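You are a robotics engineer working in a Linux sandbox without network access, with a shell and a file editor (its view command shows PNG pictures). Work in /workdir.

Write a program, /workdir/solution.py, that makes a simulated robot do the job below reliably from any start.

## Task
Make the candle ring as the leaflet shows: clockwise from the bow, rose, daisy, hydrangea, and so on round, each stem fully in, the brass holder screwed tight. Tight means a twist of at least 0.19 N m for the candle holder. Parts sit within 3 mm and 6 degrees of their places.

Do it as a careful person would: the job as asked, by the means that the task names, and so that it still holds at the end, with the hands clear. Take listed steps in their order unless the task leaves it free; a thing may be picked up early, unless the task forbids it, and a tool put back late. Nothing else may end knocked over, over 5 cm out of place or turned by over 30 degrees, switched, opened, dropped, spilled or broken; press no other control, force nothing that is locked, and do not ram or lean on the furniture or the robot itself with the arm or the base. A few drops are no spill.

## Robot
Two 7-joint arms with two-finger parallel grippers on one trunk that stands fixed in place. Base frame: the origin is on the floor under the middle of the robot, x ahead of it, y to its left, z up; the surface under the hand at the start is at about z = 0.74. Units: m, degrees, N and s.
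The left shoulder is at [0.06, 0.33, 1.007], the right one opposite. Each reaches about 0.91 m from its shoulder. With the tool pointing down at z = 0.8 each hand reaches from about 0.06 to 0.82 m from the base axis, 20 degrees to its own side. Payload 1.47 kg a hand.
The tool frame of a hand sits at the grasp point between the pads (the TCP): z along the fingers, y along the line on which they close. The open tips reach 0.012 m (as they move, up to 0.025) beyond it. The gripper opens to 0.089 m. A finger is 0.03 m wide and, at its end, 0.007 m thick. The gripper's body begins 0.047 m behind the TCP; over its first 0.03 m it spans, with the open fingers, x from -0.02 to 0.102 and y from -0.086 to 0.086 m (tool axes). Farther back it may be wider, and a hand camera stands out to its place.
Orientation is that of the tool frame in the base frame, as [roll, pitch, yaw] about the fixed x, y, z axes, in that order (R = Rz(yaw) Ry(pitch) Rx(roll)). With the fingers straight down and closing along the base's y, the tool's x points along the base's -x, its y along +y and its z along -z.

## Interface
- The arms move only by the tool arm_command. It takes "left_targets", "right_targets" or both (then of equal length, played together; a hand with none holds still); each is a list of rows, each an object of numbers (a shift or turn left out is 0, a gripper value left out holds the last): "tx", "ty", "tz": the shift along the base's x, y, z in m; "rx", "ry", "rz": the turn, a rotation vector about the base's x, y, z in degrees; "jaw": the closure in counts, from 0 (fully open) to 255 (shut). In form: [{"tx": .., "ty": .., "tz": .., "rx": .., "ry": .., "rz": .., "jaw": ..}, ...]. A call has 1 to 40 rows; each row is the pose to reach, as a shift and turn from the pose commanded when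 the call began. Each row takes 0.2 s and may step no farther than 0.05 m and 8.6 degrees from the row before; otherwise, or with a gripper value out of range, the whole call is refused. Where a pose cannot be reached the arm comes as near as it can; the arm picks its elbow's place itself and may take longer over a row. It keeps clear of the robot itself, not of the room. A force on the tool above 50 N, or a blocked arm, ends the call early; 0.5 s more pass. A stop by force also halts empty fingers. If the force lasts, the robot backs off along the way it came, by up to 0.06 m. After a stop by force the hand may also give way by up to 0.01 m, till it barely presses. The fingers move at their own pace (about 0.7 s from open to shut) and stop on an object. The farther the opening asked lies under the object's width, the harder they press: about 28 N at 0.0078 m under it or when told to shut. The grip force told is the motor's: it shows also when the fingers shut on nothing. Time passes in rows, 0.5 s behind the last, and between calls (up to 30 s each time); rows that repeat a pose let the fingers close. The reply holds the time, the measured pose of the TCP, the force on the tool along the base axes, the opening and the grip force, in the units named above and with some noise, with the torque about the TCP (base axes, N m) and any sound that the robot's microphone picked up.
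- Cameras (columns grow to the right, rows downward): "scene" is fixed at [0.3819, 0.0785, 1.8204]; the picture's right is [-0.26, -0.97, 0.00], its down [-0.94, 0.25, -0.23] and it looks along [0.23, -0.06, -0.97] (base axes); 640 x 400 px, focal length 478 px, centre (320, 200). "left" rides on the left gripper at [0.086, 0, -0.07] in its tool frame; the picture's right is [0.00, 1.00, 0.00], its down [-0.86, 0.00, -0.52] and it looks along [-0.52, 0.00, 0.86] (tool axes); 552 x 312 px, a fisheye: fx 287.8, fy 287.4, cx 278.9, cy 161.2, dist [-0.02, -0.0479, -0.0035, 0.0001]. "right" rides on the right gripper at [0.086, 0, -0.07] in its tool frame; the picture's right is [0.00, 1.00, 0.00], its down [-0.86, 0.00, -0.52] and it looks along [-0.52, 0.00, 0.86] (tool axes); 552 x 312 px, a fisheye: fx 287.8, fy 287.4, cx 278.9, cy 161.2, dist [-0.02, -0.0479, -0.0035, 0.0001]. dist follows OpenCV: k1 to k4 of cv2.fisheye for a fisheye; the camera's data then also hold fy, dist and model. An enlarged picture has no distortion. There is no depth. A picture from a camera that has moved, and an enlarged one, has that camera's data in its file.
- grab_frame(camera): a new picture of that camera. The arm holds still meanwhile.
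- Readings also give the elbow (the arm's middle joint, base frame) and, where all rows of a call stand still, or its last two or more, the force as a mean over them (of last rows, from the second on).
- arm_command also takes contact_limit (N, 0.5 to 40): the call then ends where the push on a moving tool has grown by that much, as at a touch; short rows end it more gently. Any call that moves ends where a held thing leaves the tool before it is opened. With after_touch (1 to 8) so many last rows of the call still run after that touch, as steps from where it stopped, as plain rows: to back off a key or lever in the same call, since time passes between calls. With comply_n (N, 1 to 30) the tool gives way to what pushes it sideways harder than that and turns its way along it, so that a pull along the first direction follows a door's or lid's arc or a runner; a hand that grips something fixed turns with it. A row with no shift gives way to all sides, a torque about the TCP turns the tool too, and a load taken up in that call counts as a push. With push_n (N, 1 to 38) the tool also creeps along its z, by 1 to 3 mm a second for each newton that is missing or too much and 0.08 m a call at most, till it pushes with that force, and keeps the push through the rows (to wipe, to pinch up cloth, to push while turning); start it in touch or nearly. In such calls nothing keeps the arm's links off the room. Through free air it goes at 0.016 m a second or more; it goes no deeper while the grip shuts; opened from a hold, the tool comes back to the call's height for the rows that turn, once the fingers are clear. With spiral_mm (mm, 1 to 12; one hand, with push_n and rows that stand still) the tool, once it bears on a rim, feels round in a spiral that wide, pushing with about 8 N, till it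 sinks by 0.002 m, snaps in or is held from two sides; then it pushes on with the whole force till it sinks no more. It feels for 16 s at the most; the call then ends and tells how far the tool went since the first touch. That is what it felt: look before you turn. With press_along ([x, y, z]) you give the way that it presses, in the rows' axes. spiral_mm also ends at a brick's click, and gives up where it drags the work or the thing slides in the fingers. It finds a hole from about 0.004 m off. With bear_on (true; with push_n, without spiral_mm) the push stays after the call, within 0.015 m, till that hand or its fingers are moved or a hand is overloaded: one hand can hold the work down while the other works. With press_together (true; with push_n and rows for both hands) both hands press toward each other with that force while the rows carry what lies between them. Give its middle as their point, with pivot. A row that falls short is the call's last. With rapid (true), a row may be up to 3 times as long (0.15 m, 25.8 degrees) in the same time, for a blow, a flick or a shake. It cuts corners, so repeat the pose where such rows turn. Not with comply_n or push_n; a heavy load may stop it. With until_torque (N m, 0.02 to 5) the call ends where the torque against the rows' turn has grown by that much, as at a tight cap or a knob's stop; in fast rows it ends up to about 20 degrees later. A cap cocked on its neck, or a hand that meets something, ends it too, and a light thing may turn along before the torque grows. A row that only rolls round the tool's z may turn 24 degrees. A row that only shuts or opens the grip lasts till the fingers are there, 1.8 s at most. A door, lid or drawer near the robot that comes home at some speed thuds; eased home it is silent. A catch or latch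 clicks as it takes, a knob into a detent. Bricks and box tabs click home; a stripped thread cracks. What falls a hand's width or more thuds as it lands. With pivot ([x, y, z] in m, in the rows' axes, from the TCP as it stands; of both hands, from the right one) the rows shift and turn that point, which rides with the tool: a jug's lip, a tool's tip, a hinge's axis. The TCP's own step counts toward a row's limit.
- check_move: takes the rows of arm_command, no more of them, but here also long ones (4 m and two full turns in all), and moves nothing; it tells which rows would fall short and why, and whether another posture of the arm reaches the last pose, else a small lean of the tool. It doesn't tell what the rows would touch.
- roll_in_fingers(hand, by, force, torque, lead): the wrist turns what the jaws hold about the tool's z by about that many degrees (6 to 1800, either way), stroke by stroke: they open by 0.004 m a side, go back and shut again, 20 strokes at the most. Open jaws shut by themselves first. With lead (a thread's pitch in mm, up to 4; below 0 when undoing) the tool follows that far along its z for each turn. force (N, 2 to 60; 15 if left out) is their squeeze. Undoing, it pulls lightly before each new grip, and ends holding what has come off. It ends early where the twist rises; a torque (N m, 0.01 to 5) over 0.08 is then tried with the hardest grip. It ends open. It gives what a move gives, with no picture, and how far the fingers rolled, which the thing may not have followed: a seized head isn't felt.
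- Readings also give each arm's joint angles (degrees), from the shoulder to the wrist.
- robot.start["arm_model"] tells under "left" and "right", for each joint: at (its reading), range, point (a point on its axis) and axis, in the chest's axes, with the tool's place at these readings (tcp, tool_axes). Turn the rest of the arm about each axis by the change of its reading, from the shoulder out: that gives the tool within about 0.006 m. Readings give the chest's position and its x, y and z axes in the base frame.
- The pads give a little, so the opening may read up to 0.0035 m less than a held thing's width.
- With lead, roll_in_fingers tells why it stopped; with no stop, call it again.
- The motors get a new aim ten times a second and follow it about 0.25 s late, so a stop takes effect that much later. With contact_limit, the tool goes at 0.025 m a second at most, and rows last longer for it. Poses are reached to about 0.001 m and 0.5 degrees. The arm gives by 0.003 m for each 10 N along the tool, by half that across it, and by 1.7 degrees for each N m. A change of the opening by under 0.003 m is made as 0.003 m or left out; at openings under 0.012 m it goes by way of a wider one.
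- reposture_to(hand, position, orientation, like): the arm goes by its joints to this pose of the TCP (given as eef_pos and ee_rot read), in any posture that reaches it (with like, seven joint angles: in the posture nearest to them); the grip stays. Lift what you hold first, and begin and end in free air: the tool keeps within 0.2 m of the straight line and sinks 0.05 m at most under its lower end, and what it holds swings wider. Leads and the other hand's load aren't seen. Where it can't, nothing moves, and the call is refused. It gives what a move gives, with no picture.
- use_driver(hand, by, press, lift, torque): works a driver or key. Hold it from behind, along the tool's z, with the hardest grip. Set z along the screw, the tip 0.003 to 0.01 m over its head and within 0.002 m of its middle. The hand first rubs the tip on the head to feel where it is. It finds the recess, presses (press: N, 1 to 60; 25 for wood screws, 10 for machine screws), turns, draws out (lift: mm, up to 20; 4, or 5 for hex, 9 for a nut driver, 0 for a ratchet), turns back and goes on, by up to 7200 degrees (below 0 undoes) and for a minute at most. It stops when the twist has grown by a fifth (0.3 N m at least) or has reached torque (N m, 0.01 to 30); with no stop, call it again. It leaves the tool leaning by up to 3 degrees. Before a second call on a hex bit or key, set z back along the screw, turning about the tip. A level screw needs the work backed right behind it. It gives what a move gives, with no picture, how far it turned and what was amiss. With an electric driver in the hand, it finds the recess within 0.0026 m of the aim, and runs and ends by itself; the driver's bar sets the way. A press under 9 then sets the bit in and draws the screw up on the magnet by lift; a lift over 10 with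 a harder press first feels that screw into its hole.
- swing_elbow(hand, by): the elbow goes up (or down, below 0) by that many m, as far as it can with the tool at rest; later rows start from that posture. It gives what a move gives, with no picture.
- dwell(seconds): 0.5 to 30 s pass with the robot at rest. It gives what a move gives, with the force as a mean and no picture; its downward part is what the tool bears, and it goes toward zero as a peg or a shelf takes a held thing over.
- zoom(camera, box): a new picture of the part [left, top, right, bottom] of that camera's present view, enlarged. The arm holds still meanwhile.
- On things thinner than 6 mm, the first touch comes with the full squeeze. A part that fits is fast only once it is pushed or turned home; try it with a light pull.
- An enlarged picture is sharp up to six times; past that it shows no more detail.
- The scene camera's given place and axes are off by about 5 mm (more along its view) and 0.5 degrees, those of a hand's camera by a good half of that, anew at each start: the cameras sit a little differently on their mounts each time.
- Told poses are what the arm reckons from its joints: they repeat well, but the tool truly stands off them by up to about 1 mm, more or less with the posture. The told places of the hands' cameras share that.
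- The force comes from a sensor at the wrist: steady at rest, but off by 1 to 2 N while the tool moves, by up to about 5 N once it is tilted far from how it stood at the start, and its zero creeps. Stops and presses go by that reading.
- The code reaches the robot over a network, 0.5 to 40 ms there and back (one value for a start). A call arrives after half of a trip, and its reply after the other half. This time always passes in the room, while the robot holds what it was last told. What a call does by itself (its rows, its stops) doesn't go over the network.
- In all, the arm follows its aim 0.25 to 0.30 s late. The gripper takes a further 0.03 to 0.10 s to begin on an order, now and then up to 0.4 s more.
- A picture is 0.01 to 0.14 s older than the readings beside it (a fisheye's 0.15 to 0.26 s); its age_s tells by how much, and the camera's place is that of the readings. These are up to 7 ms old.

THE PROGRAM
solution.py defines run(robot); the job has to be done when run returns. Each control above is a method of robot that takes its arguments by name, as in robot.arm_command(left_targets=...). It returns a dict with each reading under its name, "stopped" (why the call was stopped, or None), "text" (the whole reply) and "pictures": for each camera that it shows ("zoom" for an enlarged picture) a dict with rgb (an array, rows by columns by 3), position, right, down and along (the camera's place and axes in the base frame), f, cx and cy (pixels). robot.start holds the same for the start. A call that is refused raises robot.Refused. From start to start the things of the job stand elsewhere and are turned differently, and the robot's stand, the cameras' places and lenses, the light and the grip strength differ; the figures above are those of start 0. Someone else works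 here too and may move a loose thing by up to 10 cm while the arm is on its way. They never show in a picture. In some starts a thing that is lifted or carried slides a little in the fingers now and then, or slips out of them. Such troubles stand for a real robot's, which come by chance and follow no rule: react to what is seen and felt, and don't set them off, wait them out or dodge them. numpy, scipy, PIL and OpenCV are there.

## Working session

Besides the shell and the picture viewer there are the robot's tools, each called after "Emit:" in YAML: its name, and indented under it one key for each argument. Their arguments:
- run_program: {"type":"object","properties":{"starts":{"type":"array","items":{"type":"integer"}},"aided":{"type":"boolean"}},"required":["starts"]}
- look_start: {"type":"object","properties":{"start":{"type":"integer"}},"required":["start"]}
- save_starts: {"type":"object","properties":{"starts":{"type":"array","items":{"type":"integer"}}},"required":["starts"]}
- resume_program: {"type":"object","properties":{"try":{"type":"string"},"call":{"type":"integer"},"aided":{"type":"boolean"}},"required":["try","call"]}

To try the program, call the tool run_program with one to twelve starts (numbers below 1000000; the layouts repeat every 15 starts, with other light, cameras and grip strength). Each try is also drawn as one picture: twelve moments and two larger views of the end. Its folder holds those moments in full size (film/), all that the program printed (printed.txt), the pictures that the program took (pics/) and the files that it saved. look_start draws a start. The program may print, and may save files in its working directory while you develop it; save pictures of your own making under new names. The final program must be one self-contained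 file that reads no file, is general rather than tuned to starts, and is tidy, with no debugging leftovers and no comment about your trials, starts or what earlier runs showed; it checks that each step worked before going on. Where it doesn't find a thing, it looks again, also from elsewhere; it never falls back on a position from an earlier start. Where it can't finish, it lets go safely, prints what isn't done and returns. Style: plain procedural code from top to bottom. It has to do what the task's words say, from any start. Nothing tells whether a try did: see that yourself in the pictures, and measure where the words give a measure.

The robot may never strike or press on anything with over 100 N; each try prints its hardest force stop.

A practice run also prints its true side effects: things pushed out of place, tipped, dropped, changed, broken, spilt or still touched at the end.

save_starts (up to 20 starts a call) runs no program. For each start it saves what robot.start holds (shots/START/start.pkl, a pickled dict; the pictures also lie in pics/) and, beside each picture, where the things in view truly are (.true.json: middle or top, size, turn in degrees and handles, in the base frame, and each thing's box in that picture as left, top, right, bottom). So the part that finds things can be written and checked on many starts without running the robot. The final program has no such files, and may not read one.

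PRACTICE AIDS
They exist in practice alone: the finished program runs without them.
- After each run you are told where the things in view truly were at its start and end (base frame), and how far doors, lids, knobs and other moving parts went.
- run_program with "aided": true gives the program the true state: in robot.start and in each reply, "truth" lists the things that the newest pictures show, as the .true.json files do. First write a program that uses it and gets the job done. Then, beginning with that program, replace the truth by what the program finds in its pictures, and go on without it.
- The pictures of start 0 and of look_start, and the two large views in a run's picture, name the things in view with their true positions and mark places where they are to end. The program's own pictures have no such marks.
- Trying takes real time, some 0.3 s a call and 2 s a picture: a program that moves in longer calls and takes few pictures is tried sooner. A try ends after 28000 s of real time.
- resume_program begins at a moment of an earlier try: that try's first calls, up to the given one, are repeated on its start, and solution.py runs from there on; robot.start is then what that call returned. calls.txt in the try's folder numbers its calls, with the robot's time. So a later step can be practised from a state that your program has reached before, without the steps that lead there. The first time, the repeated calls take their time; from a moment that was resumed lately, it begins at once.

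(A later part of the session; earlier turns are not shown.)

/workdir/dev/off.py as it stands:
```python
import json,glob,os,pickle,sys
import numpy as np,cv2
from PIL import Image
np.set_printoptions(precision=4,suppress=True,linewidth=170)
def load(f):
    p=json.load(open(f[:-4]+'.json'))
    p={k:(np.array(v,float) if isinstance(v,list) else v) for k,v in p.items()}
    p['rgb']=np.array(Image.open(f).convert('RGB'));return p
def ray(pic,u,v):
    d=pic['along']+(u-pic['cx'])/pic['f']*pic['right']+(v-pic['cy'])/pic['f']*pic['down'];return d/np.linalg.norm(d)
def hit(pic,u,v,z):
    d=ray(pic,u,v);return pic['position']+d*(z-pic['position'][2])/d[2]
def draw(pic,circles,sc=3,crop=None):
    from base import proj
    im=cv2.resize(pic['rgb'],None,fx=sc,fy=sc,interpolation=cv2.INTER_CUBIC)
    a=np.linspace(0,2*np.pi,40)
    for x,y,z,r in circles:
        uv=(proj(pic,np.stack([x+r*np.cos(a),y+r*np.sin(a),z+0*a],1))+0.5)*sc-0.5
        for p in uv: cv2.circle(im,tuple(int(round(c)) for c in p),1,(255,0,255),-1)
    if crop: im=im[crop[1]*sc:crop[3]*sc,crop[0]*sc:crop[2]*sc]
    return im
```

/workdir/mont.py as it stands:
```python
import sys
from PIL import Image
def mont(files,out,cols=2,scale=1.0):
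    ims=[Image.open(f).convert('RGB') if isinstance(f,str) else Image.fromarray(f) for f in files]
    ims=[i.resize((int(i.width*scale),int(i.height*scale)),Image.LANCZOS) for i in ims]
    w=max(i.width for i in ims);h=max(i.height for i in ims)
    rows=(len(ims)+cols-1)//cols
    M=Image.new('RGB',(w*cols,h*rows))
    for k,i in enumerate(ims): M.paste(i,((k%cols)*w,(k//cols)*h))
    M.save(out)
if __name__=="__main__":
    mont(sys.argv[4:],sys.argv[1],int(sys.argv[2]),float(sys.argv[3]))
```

View /workdir/pics/a.png

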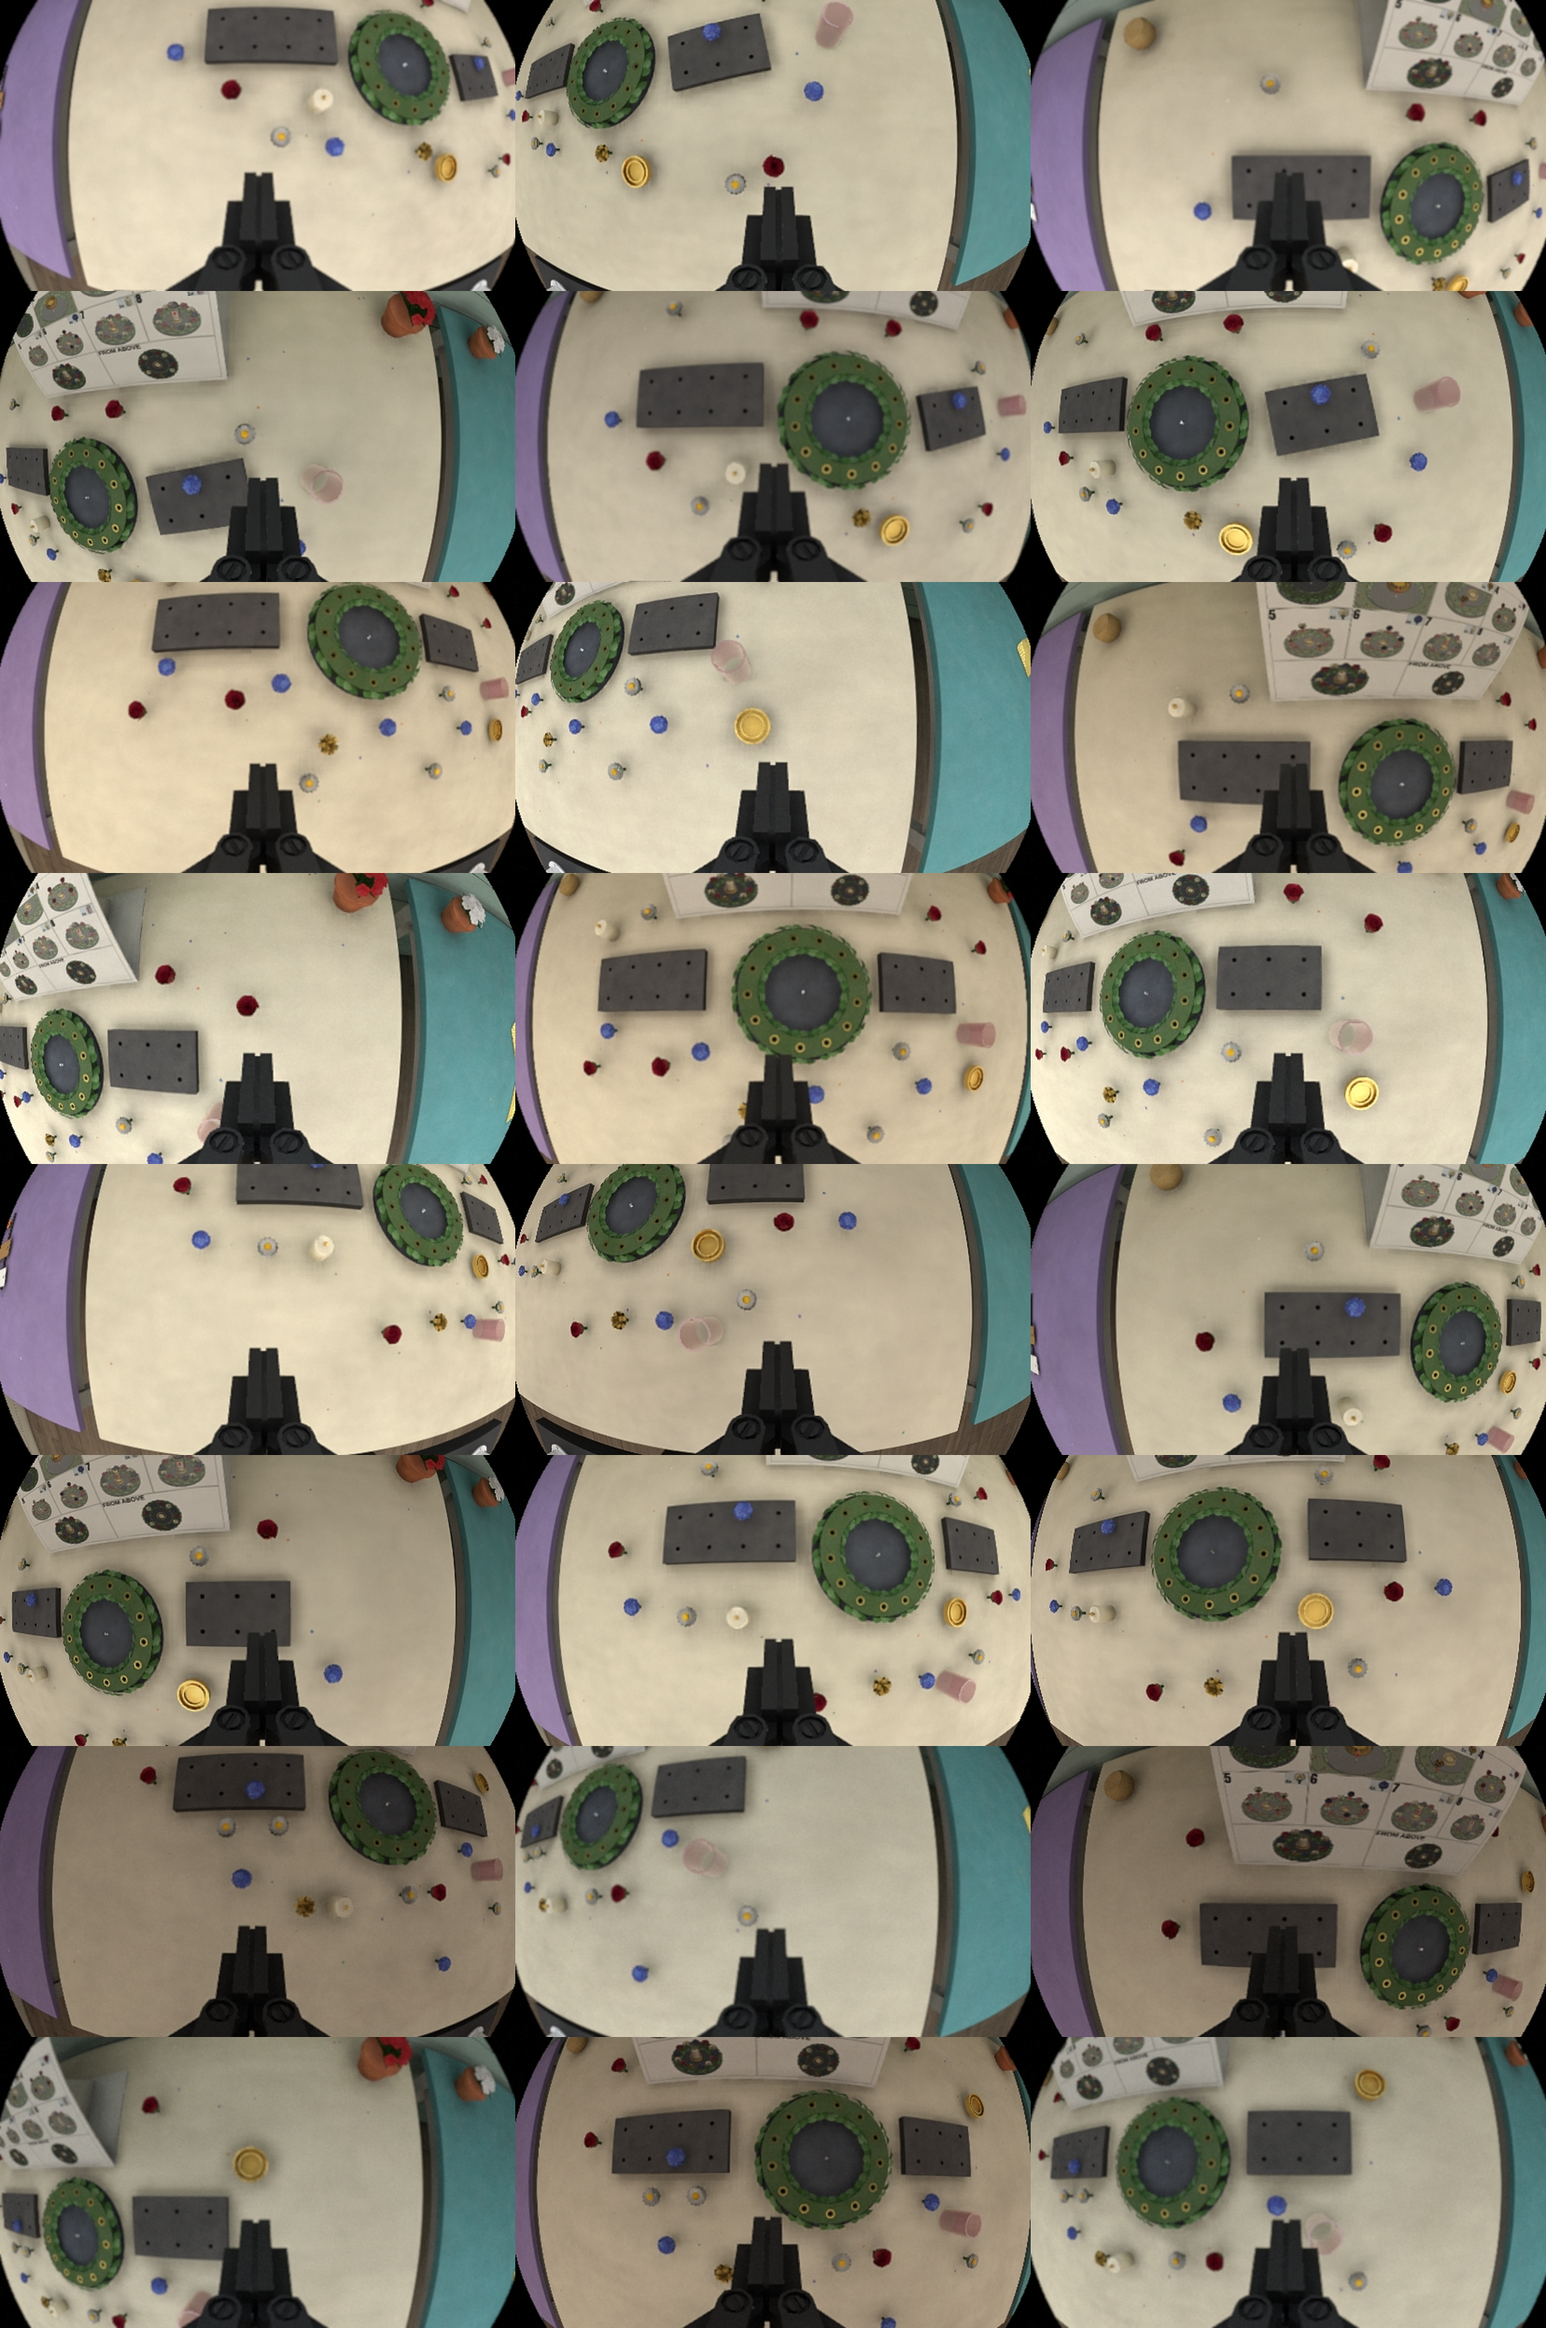

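Emit:
run_program:
  starts: [16,20,21,22,23,24,25,26,27,28,29]

```text
start 16: the program ran to its end; ended at 14 s after 11 calls; force stops 0; side effects: none; picture: runs/012_start16/film.png
truly, at the start (base frame, m): moss ring base middle [0.704, 0.057, 0.756], turned -94.0 degrees; daisy pick middle [0.854, 0.508, 0.763], turned -49.0 degrees; rose pick middle [0.634, 0.27, 0.763], turned 26.0 degrees; hydrangea pick middle [0.558, 0.334, 0.763], turned 111.0 degrees; bow pick middle [0.659, 0.394, 0.763], turned -67.0 degrees; rose pick middle [0.488, 0.35, 0.763], turned 45.0 degrees; daisy pick middle [0.894, 0.307, 0.763], turned -132.0 degrees; hydrangea pick middle [0.625, 0.484, 0.763], turned 179.0 degrees; rose pick middle [0.454, -0.214, 0.763], turned -49.0 degrees; hydrangea pick middle [0.728, -0.34, 0.763], turned 166.0 degrees; daisy pick middle [0.799, -0.32, 0.763], turned -44.0 degrees; daisy pick middle [0.655, -0.315, 0.763], turned -172.0 degrees; hydrangea pick middle [0.556, -0.181, 0.763], turned 32.0 degrees; rose pick middle [0.538, -0.028, 0.763], turned 96.0 degrees; battery candle middle [0.5, 0.172, 0.778], turned 155.0 degrees; candle chimney middle [0.639, -0.141, 0.784], turned 177.0 degrees
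truly, at the end (base frame, m): moss ring base middle [0.704, 0.057, 0.756], turned -94.0 degrees; daisy pick middle [0.854, 0.508, 0.763], turned -49.0 degrees; rose pick middle [0.634, 0.27, 0.763], turned 26.0 degrees; hydrangea pick middle [0.558, 0.334, 0.763], turned 111.0 degrees; bow pick middle [0.659, 0.394, 0.763], turned -67.0 degrees; rose pick middle [0.488, 0.35, 0.763], turned 45.0 degrees; daisy pick middle [0.894, 0.307, 0.763], turned -132.0 degrees; hydrangea pick middle [0.625, 0.484, 0.763], turned 179.0 degrees; rose pick middle [0.454, -0.214, 0.763], turned -49.0 degrees; hydrangea pick middle [0.728, -0.34, 0.763], turned 166.0 degrees; daisy pick middle [0.799, -0.32, 0.763], turned -44.0 degrees; daisy pick middle [0.655, -0.315, 0.763], turned -172.0 degrees; hydrangea pick middle [0.556, -0.181, 0.763], turned 32.0 degrees; rose pick middle [0.538, -0.028, 0.763], turned 96.0 degrees; battery candle middle [0.5, 0.172, 0.778], turned 155.0 degrees; candle chimney middle [0.639, -0.141, 0.784], turned 177.0 degrees

start 20: the program ran to its end; ended at 14 s after 11 calls; force stops 0; side effects: none; picture: runs/012_start20/film.png
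truly, at the start (base frame, m): moss ring base middle [0.693, 0.077, 0.756], turned -93.0 degrees; daisy pick middle [0.617, 0.34, 0.763], turned 90.0 degrees; rose pick middle [0.44, 0.249, 0.763], turned -22.0 degrees; hydrangea pick middle [0.52, 0.179, 0.763], turned -90.0 degrees; bow pick middle [0.549, 0.356, 0.763], turned 91.0 degrees; rose pick middle [0.669, 0.5, 0.763], turned -66.0 degrees; daisy pick middle [0.815, 0.345, 0.763], turned 150.0 degrees; hydrangea pick middle [0.732, 0.305, 0.764], turned -92.0 degrees; rose pick middle [0.411, -0.046, 0.763], turned -135.0 degrees; hydrangea pick middle [0.496, -0.038, 0.763], turned 6.0 degrees; daisy pick middle [0.581, -0.345, 0.763], turned 37.0 degrees; daisy pick middle [0.533, -0.101, 0.763], turned -78.0 degrees; hydrangea pick middle [0.603, -0.124, 0.763], turned 10.0 degrees; rose pick middle [0.535, -0.229, 0.763], turned 107.0 degrees; battery candle middle [0.576, 0.282, 0.778], turned 54.0 degrees; candle chimney middle [0.454, -0.177, 0.784], turned 19.0 degrees
truly, at the end (base frame, m): moss ring base middle [0.693, 0.077, 0.756], turned -93.0 degrees; daisy pick middle [0.617, 0.34, 0.763], turned 90.0 degrees; rose pick middle [0.44, 0.249, 0.763], turned -22.0 degrees; hydrangea pick middle [0.52, 0.179, 0.763], turned -90.0 degrees; bow pick middle [0.549, 0.356, 0.763], turned 91.0 degrees; rose pick middle [0.669, 0.5, 0.763], turned -66.0 degrees; daisy pick middle [0.815, 0.345, 0.763], turned 150.0 degrees; hydrangea pick middle [0.732, 0.305, 0.764], turned -92.0 degrees; rose pick middle [0.411, -0.046, 0.763], turned -135.0 degrees; hydrangea pick middle [0.496, -0.038, 0.763], turned 6.0 degrees; daisy pick middle [0.581, -0.345, 0.763], turned 37.0 degrees; daisy pick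 middle [0.533, -0.101, 0.763], turned -78.0 degrees; hydrangea pick middle [0.603, -0.124, 0.763], turned 10.0 degrees; rose pick middle [0.535, -0.229, 0.763], turned 107.0 degrees; battery candle middle [0.576, 0.282, 0.778], turned 54.0 degrees; candle chimney middle [0.454, -0.177, 0.784], turned 19.0 degrees

start 21: the program ran to its end; ended at 14 s after 11 calls; force stops 0; side effects: none; picture: runs/012_start21/film.png
truly, at the start (base frame, m): moss ring base middle [0.666, 0.021, 0.756], turned -84.0 degrees; daisy pick middle [0.609, 0.367, 0.763], turned -178.0 degrees; rose pick middle [0.481, 0.107, 0.763], turned -102.0 degrees; hydrangea pick middle [0.556, 0.366, 0.763], turned 92.0 degrees; bow pick middle [0.842, 0.368, 0.763], turned 49.0 degrees; rose pick middle [0.595, 0.293, 0.763], turned 56.0 degrees; daisy pick middle [0.54, 0.223, 0.763], turned -77.0 degrees; hydrangea pick middle [0.495, 0.392, 0.763], turned 30.0 degrees; rose pick middle [0.428, -0.052, 0.763], turned 44.0 degrees; hydrangea pick middle [0.546, -0.23, 0.763], turned 85.0 degrees; daisy pick middle [0.491, 0.049, 0.763], turned 156.0 degrees; daisy pick middle [0.778, -0.368, 0.763], turned 143.0 degrees; hydrangea pick middle [0.438, -0.263, 0.763], turned -89.0 degrees; rose pick middle [0.485, -0.172, 0.763], turned -56.0 degrees; battery candle middle [0.604, 0.214, 0.778], turned -123.0 degrees; candle chimney middle [0.583, -0.311, 0.784], turned -111.0 degrees
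truly, at the end (base frame, m): moss ring base middle [0.666, 0.021, 0.756], turned -84.0 degrees; daisy pick middle [0.609, 0.367, 0.763], turned -178.0 degrees; rose pick middle [0.481, 0.107, 0.763], turned -102.0 degrees; hydrangea pick middle [0.556, 0.366, 0.763], turned 92.0 degrees; bow pick middle [0.842, 0.368, 0.763], turned 49.0 degrees; rose pick middle [0.595, 0.293, 0.763], turned 56.0 degrees; daisy pick middle [0.54, 0.223, 0.763], turned -77.0 degrees; hydrangea pick middle [0.495, 0.392, 0.763], turned 30.0 degrees; rose pick middle [0.428, -0.052, 0.763], turned 44.0 degrees; hydrangea pick middle [0.546, -0.23, 0.763], turned 85.0 degrees; daisy pick middle [0.491, 0.049, 0.763], turned 156.0 degrees; daisy pick middle [0.778, -0.368, 0.763], turned 143.0 degrees; hydrangea pick middle [0.438, -0.263, 0.763], turned -89.0 degrees; rose pick middle [0.485, -0.172, 0.763], turned -56.0 degrees; battery candle middle [0.604, 0.214, 0.778], turned -123.0 degrees; candle chimney middle [0.583, -0.311, 0.784], turned -111.0 degrees

start 22: the program ran to its end; ended at 14 s after 11 calls; force stops 0; side effects: none; picture: runs/012_start22/film.png
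truly, at the start (base frame, m): moss ring base middle [0.682, -0.075, 0.756], turned -91.0 degrees; daisy pick middle [0.655, 0.284, 0.764], turned -90.0 degrees; rose pick middle [0.774, 0.116, 0.763], turned 168.0 degrees; hydrangea pick middle [0.607, 0.395, 0.763], turned -179.0 degrees; bow pick middle [0.693, 0.348, 0.763], turned -87.0 degrees; rose pick middle [0.562, 0.129, 0.763], turned -3.0 degrees; daisy pick middle [0.441, -0.039, 0.763], turned -115.0 degrees; hydrangea pick middle [0.851, 0.195, 0.763], turned 58.0 degrees; rose pick middle [0.493, -0.261, 0.763], turned -112.0 degrees; hydrangea pick middle [0.694, -0.313, 0.764], turned -86.0 degrees; daisy pick middle [0.405, -0.311, 0.763], turned 28.0 degrees; daisy pick middle [0.462, -0.145, 0.763], turned 45.0 degrees; hydrangea pick middle [0.829, -0.353, 0.763], turned -90.0 degrees; rose pick middle [0.53, -0.364, 0.763], turned 36.0 degrees; battery candle middle [0.577, 0.222, 0.778], turned 52.0 degrees; candle chimney middle [0.606, -0.347, 0.784], turned 150.0 degrees
truly, at the end (base frame, m): moss ring base middle [0.682, -0.075, 0.756], turned -91.0 degrees; daisy pick middle [0.655, 0.284, 0.764], turned -90.0 degrees; rose pick middle [0.774, 0.116, 0.763], turned 168.0 degrees; hydrangea pick middle [0.607, 0.395, 0.763], turned -179.0 degrees; bow pick middle [0.693, 0.348, 0.763], turned -87.0 degrees; rose pick middle [0.562, 0.129, 0.763], turned -3.0 degrees; daisy pick middle [0.441, -0.039, 0.763], turned -115.0 degrees; hydrangea pick middle [0.851, 0.195, 0.763], turned 58.0 degrees; rose pick middle [0.493, -0.261, 0.763], turned -112.0 degrees; hydrangea pick middle [0.694, -0.313, 0.764], turned -86.0 degrees; daisy pick middle [0.405, -0.311, 0.763], turned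 28.0 degrees; daisy pick middle [0.462, -0.145, 0.763], turned 45.0 degrees; hydrangea pick middle [0.829, -0.353, 0.763], turned -90.0 degrees; rose pick middle [0.53, -0.364, 0.763], turned 36.0 degrees; battery candle middle [0.577, 0.222, 0.778], turned 52.0 degrees; candle chimney middle [0.606, -0.347, 0.784], turned 150.0 degrees

start 23: the program ran to its end; ended at 13 s after 11 calls; force stops 0; side effects: none; picture: runs/012_start23/film.png
truly, at the start (base frame, m): moss ring base middle [0.66, -0.08, 0.756], turned -90.0 degrees; daisy pick middle [0.545, 0.264, 0.763], turned 12.0 degrees; rose pick middle [0.849, 0.173, 0.763], turned 66.0 degrees; hydrangea pick middle [0.5, 0.073, 0.763], turned 172.0 degrees; bow pick middle [0.65, 0.091, 0.764], turned -96.0 degrees; rose pick middle [0.444, 0.096, 0.763], turned 39.0 degrees; daisy pick middle [0.453, -0.032, 0.763], turned -176.0 degrees; hydrangea pick middle [0.845, 0.293, 0.763], turned 150.0 degrees; rose pick middle [0.493, -0.297, 0.763], turned -57.0 degrees; hydrangea pick middle [0.535, -0.444, 0.763], turned 149.0 degrees; daisy pick middle [0.803, -0.297, 0.763], turned 158.0 degrees; daisy pick middle [0.801, -0.429, 0.763], turned 58.0 degrees; hydrangea pick middle [0.501, -0.23, 0.763], turned 153.0 degrees; rose pick middle [0.506, -0.377, 0.763], turned 76.0 degrees; battery candle middle [0.449, -0.164, 0.778], turned 142.0 degrees; candle chimney middle [0.577, -0.245, 0.784], turned -86.0 degrees
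truly, at the end (base frame, m): moss ring base middle [0.66, -0.08, 0.756], turned -90.0 degrees; daisy pick middle [0.545, 0.264, 0.763], turned 12.0 degrees; rose pick middle [0.849, 0.173, 0.763], turned 66.0 degrees; hydrangea pick middle [0.5, 0.073, 0.763], turned 172.0 degrees; bow pick middle [0.65, 0.091, 0.764], turned -96.0 degrees; rose pick middle [0.444, 0.096, 0.763], turned 39.0 degrees; daisy pick middle [0.453, -0.032, 0.763], turned -176.0 degrees; hydrangea pick middle [0.845, 0.293, 0.763], turned 150.0 degrees; rose pick middle [0.493, -0.297, 0.763], turned -57.0 degrees; hydrangea pick middle [0.535, -0.444, 0.763], turned 149.0 degrees; daisy pick middle [0.803, -0.297, 0.763], turned 158.0 degrees; daisy pick middle [0.801, -0.429, 0.763], turned 58.0 degrees; hydrangea pick middle [0.501, -0.23, 0.763], turned 153.0 degrees; rose pick middle [0.506, -0.377, 0.763], turned 76.0 degrees; battery candle middle [0.449, -0.164, 0.778], turned 142.0 degrees; candle chimney middle [0.577, -0.245, 0.784], turned -86.0 degrees

start 24: the program ran to its end; ended at 14 s after 11 calls; force stops 0; side effects: none; picture: runs/012_start24/film.png
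truly, at the start (base frame, m): moss ring base middle [0.685, -0.036, 0.756], turned -93.0 degrees; daisy pick middle [0.529, 0.291, 0.763], turned 24.0 degrees; rose pick middle [0.594, 0.132, 0.763], turned 128.0 degrees; hydrangea pick middle [0.667, 0.204, 0.764], turned -90.0 degrees; bow pick middle [0.419, 0.071, 0.763], turned -127.0 degrees; rose pick middle [0.812, 0.215, 0.763], turned -145.0 degrees; daisy pick middle [0.577, 0.431, 0.763], turned 179.0 degrees; hydrangea pick middle [0.723, 0.204, 0.764], turned -90.0 degrees; rose pick middle [0.834, -0.327, 0.763], turned -81.0 degrees; hydrangea pick middle [0.506, -0.07, 0.763], turned 36.0 degrees; daisy pick middle [0.587, -0.375, 0.763], turned -19.0 degrees; daisy pick middle [0.727, -0.439, 0.763], turned -37.0 degrees; hydrangea pick middle [0.808, -0.21, 0.763], turned -19.0 degrees; rose pick middle [0.432, -0.174, 0.763], turned -160.0 degrees; battery candle middle [0.461, 0.244, 0.778], turned 132.0 degrees; candle chimney middle [0.454, -0.351, 0.784], turned -177.0 degrees
truly, at the end (base frame, m): moss ring base middle [0.685, -0.036, 0.756], turned -93.0 degrees; daisy pick middle [0.529, 0.291, 0.763], turned 24.0 degrees; rose pick middle [0.594, 0.132, 0.763], turned 128.0 degrees; hydrangea pick middle [0.667, 0.204, 0.764], turned -90.0 degrees; bow pick middle [0.419, 0.071, 0.763], turned -127.0 degrees; rose pick middle [0.812, 0.215, 0.763], turned -145.0 degrees; daisy pick middle [0.577, 0.431, 0.763], turned 179.0 degrees; hydrangea pick middle [0.723, 0.204, 0.764], turned -90.0 degrees; rose pick middle [0.834, -0.327, 0.763], turned -81.0 degrees; hydrangea pick middle [0.506, -0.07, 0.763], turned 36.0 degrees; daisy pick middle [0.587, -0.375, 0.763], turned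 -19.0 degrees; daisy pick middle [0.727, -0.439, 0.763], turned -37.0 degrees; hydrangea pick middle [0.808, -0.21, 0.763], turned -19.0 degrees; rose pick middle [0.432, -0.174, 0.763], turned -160.0 degrees; battery candle middle [0.461, 0.244, 0.778], turned 132.0 degrees; candle chimney middle [0.454, -0.351, 0.784], turned -177.0 degrees

start 25: the program ran to its end; ended at 14 s after 11 calls; force stops 0; side effects: none; picture: runs/012_start25/film.png
truly, at the start (base frame, m): moss ring base middle [0.66, 0.07, 0.756], turned -90.0 degrees; daisy pick middle [0.504, 0.247, 0.763], turned 31.0 degrees; rose pick middle [0.897, 0.352, 0.763], turned -47.0 degrees; hydrangea pick middle [0.637, 0.342, 0.764], turned -88.0 degrees; bow pick middle [0.561, 0.251, 0.763], turned 80.0 degrees; rose pick middle [0.84, 0.269, 0.763], turned -170.0 degrees; daisy pick middle [0.508, 0.36, 0.763], turned 139.0 degrees; hydrangea pick middle [0.838, 0.321, 0.763], turned 80.0 degrees; rose pick middle [0.615, -0.08, 0.763], turned 9.0 degrees; hydrangea pick middle [0.68, -0.177, 0.764], turned -94.0 degrees; daisy pick middle [0.427, -0.077, 0.763], turned 154.0 degrees; daisy pick middle [0.468, -0.152, 0.763], turned 160.0 degrees; hydrangea pick middle [0.626, -0.323, 0.763], turned -71.0 degrees; rose pick middle [0.598, -0.27, 0.763], turned -88.0 degrees; battery candle middle [0.463, 0.146, 0.778], turned -121.0 degrees; candle chimney middle [0.564, -0.161, 0.784], turned -78.0 degrees
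truly, at the end (base frame, m): moss ring base middle [0.66, 0.07, 0.756], turned -90.0 degrees; daisy pick middle [0.504, 0.247, 0.763], turned 31.0 degrees; rose pick middle [0.897, 0.352, 0.763], turned -47.0 degrees; hydrangea pick middle [0.637, 0.342, 0.764], turned -88.0 degrees; bow pick middle [0.561, 0.251, 0.763], turned 80.0 degrees; rose pick middle [0.84, 0.269, 0.763], turned -170.0 degrees; daisy pick middle [0.508, 0.36, 0.763], turned 139.0 degrees; hydrangea pick middle [0.838, 0.321, 0.763], turned 80.0 degrees; rose pick middle [0.615, -0.08, 0.763], turned 9.0 degrees; hydrangea pick middle [0.68, -0.177, 0.764], turned -94.0 degrees; daisy pick middle [0.427, -0.077, 0.763], turned 154.0 degrees; daisy pick middle [0.468, -0.152, 0.763], turned 160.0 degrees; hydrangea pick middle [0.626, -0.323, 0.763], turned -71.0 degrees; rose pick middle [0.598, -0.27, 0.763], turned -88.0 degrees; battery candle middle [0.463, 0.146, 0.778], turned -121.0 degrees; candle chimney middle [0.564, -0.161, 0.784], turned -78.0 degrees

start 26: the program ran to its end; ended at 14 s after 11 calls; force stops 0; side effects: none; picture: runs/012_start26/film.png
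truly, at the start (base frame, m): moss ring base middle [0.663, 0.026, 0.756], turned -179.0 degrees; daisy pick middle [0.753, 0.49, 0.763], turned -146.0 degrees; rose pick middle [0.481, 0.011, 0.763], turned -91.0 degrees; hydrangea pick middle [0.554, 0.471, 0.763], turned -21.0 degrees; bow pick middle [0.904, 0.239, 0.763], turned -110.0 degrees; rose pick middle [0.796, 0.285, 0.763], turned 171.0 degrees; daisy pick middle [0.6, 0.232, 0.763], turned -144.0 degrees; hydrangea pick middle [0.457, 0.174, 0.763], turned 178.0 degrees; rose pick middle [0.465, -0.183, 0.763], turned 57.0 degrees; hydrangea pick middle [0.464, -0.106, 0.763], turned 149.0 degrees; daisy pick middle [0.563, -0.2, 0.763], turned 129.0 degrees; daisy pick middle [0.718, -0.139, 0.764], turned -84.0 degrees; hydrangea pick middle [0.723, -0.195, 0.764], turned -84.0 degrees; rose pick middle [0.816, -0.164, 0.763], turned 63.0 degrees; battery candle middle [0.547, 0.359, 0.778], turned -67.0 degrees; candle chimney middle [0.558, -0.346, 0.784], turned -67.0 degrees
truly, at the end (base frame, m): moss ring base middle [0.663, 0.026, 0.756], turned -179.0 degrees; daisy pick middle [0.753, 0.49, 0.763], turned -146.0 degrees; rose pick middle [0.481, 0.011, 0.763], turned -91.0 degrees; hydrangea pick middle [0.554, 0.471, 0.763], turned -21.0 degrees; bow pick middle [0.904, 0.239, 0.763], turned -110.0 degrees; rose pick middle [0.796, 0.285, 0.763], turned 171.0 degrees; daisy pick middle [0.6, 0.232, 0.763], turned -144.0 degrees; hydrangea pick middle [0.457, 0.174, 0.763], turned 178.0 degrees; rose pick middle [0.465, -0.183, 0.763], turned 57.0 degrees; hydrangea pick middle [0.464, -0.106, 0.763], turned 149.0 degrees; daisy pick middle [0.563, -0.2, 0.763], turned 129.0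 degrees; daisy pick middle [0.718, -0.139, 0.764], turned -84.0 degrees; hydrangea pick middle [0.723, -0.195, 0.764], turned -84.0 degrees; rose pick middle [0.816, -0.164, 0.763], turned 63.0 degrees; battery candle middle [0.547, 0.359, 0.778], turned -67.0 degrees; candle chimney middle [0.558, -0.346, 0.784], turned -67.0 degrees

start 27: the program ran to its end; ended at 14 s after 11 calls; force stops 0; side effects: none; picture: runs/012_start27/film.png
truly, at the start (base frame, m): moss ring base middle [0.683, 0.028, 0.756], turned -2.0 degrees; daisy pick middle [0.793, 0.204, 0.763], turned 16.0 degrees; rose pick middle [0.419, 0.237, 0.763], turned 34.0 degrees; hydrangea pick middle [0.658, 0.444, 0.763], turned -176.0 degrees; bow pick middle [0.568, 0.213, 0.763], turned 90.0 degrees; rose pick middle [0.564, 0.329, 0.763], turned 36.0 degrees; daisy pick middle [0.509, 0.132, 0.763], turned 9.0 degrees; hydrangea pick middle [0.784, 0.414, 0.763], turned -30.0 degrees; rose pick middle [0.536, -0.249, 0.763], turned 95.0 degrees; hydrangea pick middle [0.507, -0.025, 0.763], turned -85.0 degrees; daisy pick middle [0.793, -0.219, 0.763], turned -21.0 degrees; daisy pick middle [0.794, -0.122, 0.763], turned 1.0 degrees; hydrangea pick middle [0.723, -0.214, 0.764], turned -90.0 degrees; rose pick middle [0.591, -0.254, 0.763], turned -101.0 degrees; battery candle middle [0.78, 0.311, 0.778], turned -98.0 degrees; candle chimney middle [0.679, -0.396, 0.784], turned 105.0 degrees
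truly, at the end (base frame, m): moss ring base middle [0.683, 0.028, 0.756], turned -2.0 degrees; daisy pick middle [0.793, 0.204, 0.763], turned 16.0 degrees; rose pick middle [0.419, 0.237, 0.763], turned 34.0 degrees; hydrangea pick middle [0.658, 0.444, 0.763], turned -176.0 degrees; bow pick middle [0.568, 0.213, 0.763], turned 90.0 degrees; rose pick middle [0.564, 0.329, 0.763], turned 36.0 degrees; daisy pick middle [0.509, 0.132, 0.763], turned 9.0 degrees; hydrangea pick middle [0.784, 0.414, 0.763], turned -30.0 degrees; rose pick middle [0.536, -0.249, 0.763], turned 95.0 degrees; hydrangea pick middle [0.507, -0.025, 0.763], turned -85.0 degrees; daisy pick middle [0.793, -0.219, 0.763], turned -21.0 degrees; daisy pick middle [0.794, -0.122, 0.763], turned 1.0 degrees; hydrangea pick middle [0.723, -0.214, 0.764], turned -90.0 degrees; rose pick middle [0.591, -0.254, 0.763], turned -101.0 degrees; battery candle middle [0.78, 0.311, 0.778], turned -98.0 degrees; candle chimney middle [0.679, -0.396, 0.784], turned 105.0 degrees

start 28: the program ran to its end; ended at 12 s after 11 calls; force stops 0; side effects: none; picture: runs/012_start28/film.png
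truly, at the start (base frame, m): moss ring base middle [0.67, 0.032, 0.756], turned -91.0 degrees; daisy pick middle [0.572, 0.428, 0.763], turned 62.0 degrees; rose pick middle [0.589, 0.336, 0.763], turned 151.0 degrees; hydrangea pick middle [0.478, 0.288, 0.763], turned -11.0 degrees; bow pick middle [0.802, 0.32, 0.763], turned 59.0 degrees; rose pick middle [0.564, 0.188, 0.763], turned 110.0 degrees; daisy pick middle [0.813, 0.233, 0.763], turned 84.0 degrees; hydrangea pick middle [0.748, 0.46, 0.763], turned -96.0 degrees; rose pick middle [0.537, -0.312, 0.763], turned 41.0 degrees; hydrangea pick middle [0.734, -0.363, 0.763], turned -75.0 degrees; daisy pick middle [0.487, -0.077, 0.763], turned 86.0 degrees; daisy pick middle [0.489, 0.0, 0.763], turned -122.0 degrees; hydrangea pick middle [0.403, -0.175, 0.763], turned -123.0 degrees; rose pick middle [0.89, -0.266, 0.763], turned -37.0 degrees; battery candle middle [0.479, 0.226, 0.778], turned 71.0 degrees; candle chimney middle [0.598, -0.155, 0.784], turned -72.0 degrees
truly, at the end (base frame, m): moss ring base middle [0.67, 0.032, 0.756], turned -91.0 degrees; daisy pick middle [0.572, 0.428, 0.763], turned 62.0 degrees; rose pick middle [0.589, 0.336, 0.763], turned 151.0 degrees; hydrangea pick middle [0.478, 0.288, 0.763], turned -11.0 degrees; bow pick middle [0.802, 0.32, 0.763], turned 59.0 degrees; rose pick middle [0.564, 0.188, 0.763], turned 110.0 degrees; daisy pick middle [0.813, 0.233, 0.763], turned 84.0 degrees; hydrangea pick middle [0.748, 0.46, 0.763], turned -96.0 degrees; rose pick middle [0.537, -0.312, 0.763], turned 41.0 degrees; hydrangea pick middle [0.734, -0.363, 0.763], turned -75.0 degrees; daisy pick middle [0.487, -0.077, 0.763], turned 86.0 degrees; daisy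 pick middle [0.489, 0.0, 0.763], turned -122.0 degrees; hydrangea pick middle [0.403, -0.175, 0.763], turned -123.0 degrees; rose pick middle [0.89, -0.266, 0.763], turned -37.0 degrees; battery candle middle [0.479, 0.226, 0.778], turned 71.0 degrees; candle chimney middle [0.598, -0.155, 0.784], turned -72.0 degrees

start 29: the program ran to its end; ended at 13 s after 11 calls; force stops 0; side effects: none; picture: runs/012_start29/film.png
truly, at the start (base frame, m): moss ring base middle [0.674, 0.016, 0.756], turned -89.0 degrees; daisy pick middle [0.502, 0.151, 0.763], turned -58.0 degrees; rose pick middle [0.506, 0.338, 0.763], turned -8.0 degrees; hydrangea pick middle [0.47, 0.015, 0.763], turned 115.0 degrees; bow pick middle [0.577, -0.144, 0.763], turned 11.0 degrees; rose pick middle [0.786, 0.208, 0.763], turned 160.0 degrees; daisy pick middle [0.572, 0.386, 0.763], turned 40.0 degrees; hydrangea pick middle [0.59, 0.179, 0.763], turned 132.0 degrees; rose pick middle [0.643, -0.379, 0.763], turned -166.0 degrees; hydrangea pick middle [0.543, -0.338, 0.763], turned 14.0 degrees; daisy pick middle [0.487, -0.318, 0.763], turned 88.0 degrees; daisy pick middle [0.506, -0.227, 0.763], turned 120.0 degrees; hydrangea pick middle [0.783, -0.147, 0.763], turned 136.0 degrees; rose pick middle [0.83, -0.22, 0.763], turned 18.0 degrees; battery candle middle [0.456, 0.262, 0.778], turned 70.0 degrees; candle chimney middle [0.589, -0.232, 0.784], turned 131.0 degrees
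truly, at the end (base frame, m): moss ring base middle [0.674, 0.016, 0.756], turned -89.0 degrees; daisy pick middle [0.502, 0.151, 0.763], turned -58.0 degrees; rose pick middle [0.506, 0.338, 0.763], turned -8.0 degrees; hydrangea pick middle [0.47, 0.015, 0.763], turned 115.0 degrees; bow pick middle [0.577, -0.144, 0.763], turned 11.0 degrees; rose pick middle [0.786, 0.208, 0.763], turned 160.0 degrees; daisy pick middle [0.572, 0.386, 0.763], turned 40.0 degrees; hydrangea pick middle [0.59, 0.179, 0.763], turned 132.0 degrees; rose pick middle [0.643, -0.379, 0.763], turned -166.0 degrees; hydrangea pick middle [0.543, -0.338, 0.763], turned 14.0 degrees; daisy pick middle [0.487, -0.318, 0.763], turned 88.0 degrees; daisy pick middle [0.506, -0.227, 0.763], turned 120.0 degrees; hydrangea pick middle [0.783, -0.147, 0.763], turned 136.0 degrees; rose pick middle [0.83, -0.22, 0.763], turned 18.0 degrees; battery candle middle [0.456, 0.262, 0.778], turned 70.0 degrees; candle chimney middle [0.589, -0.232, 0.784], turned 131.0 degrees
```

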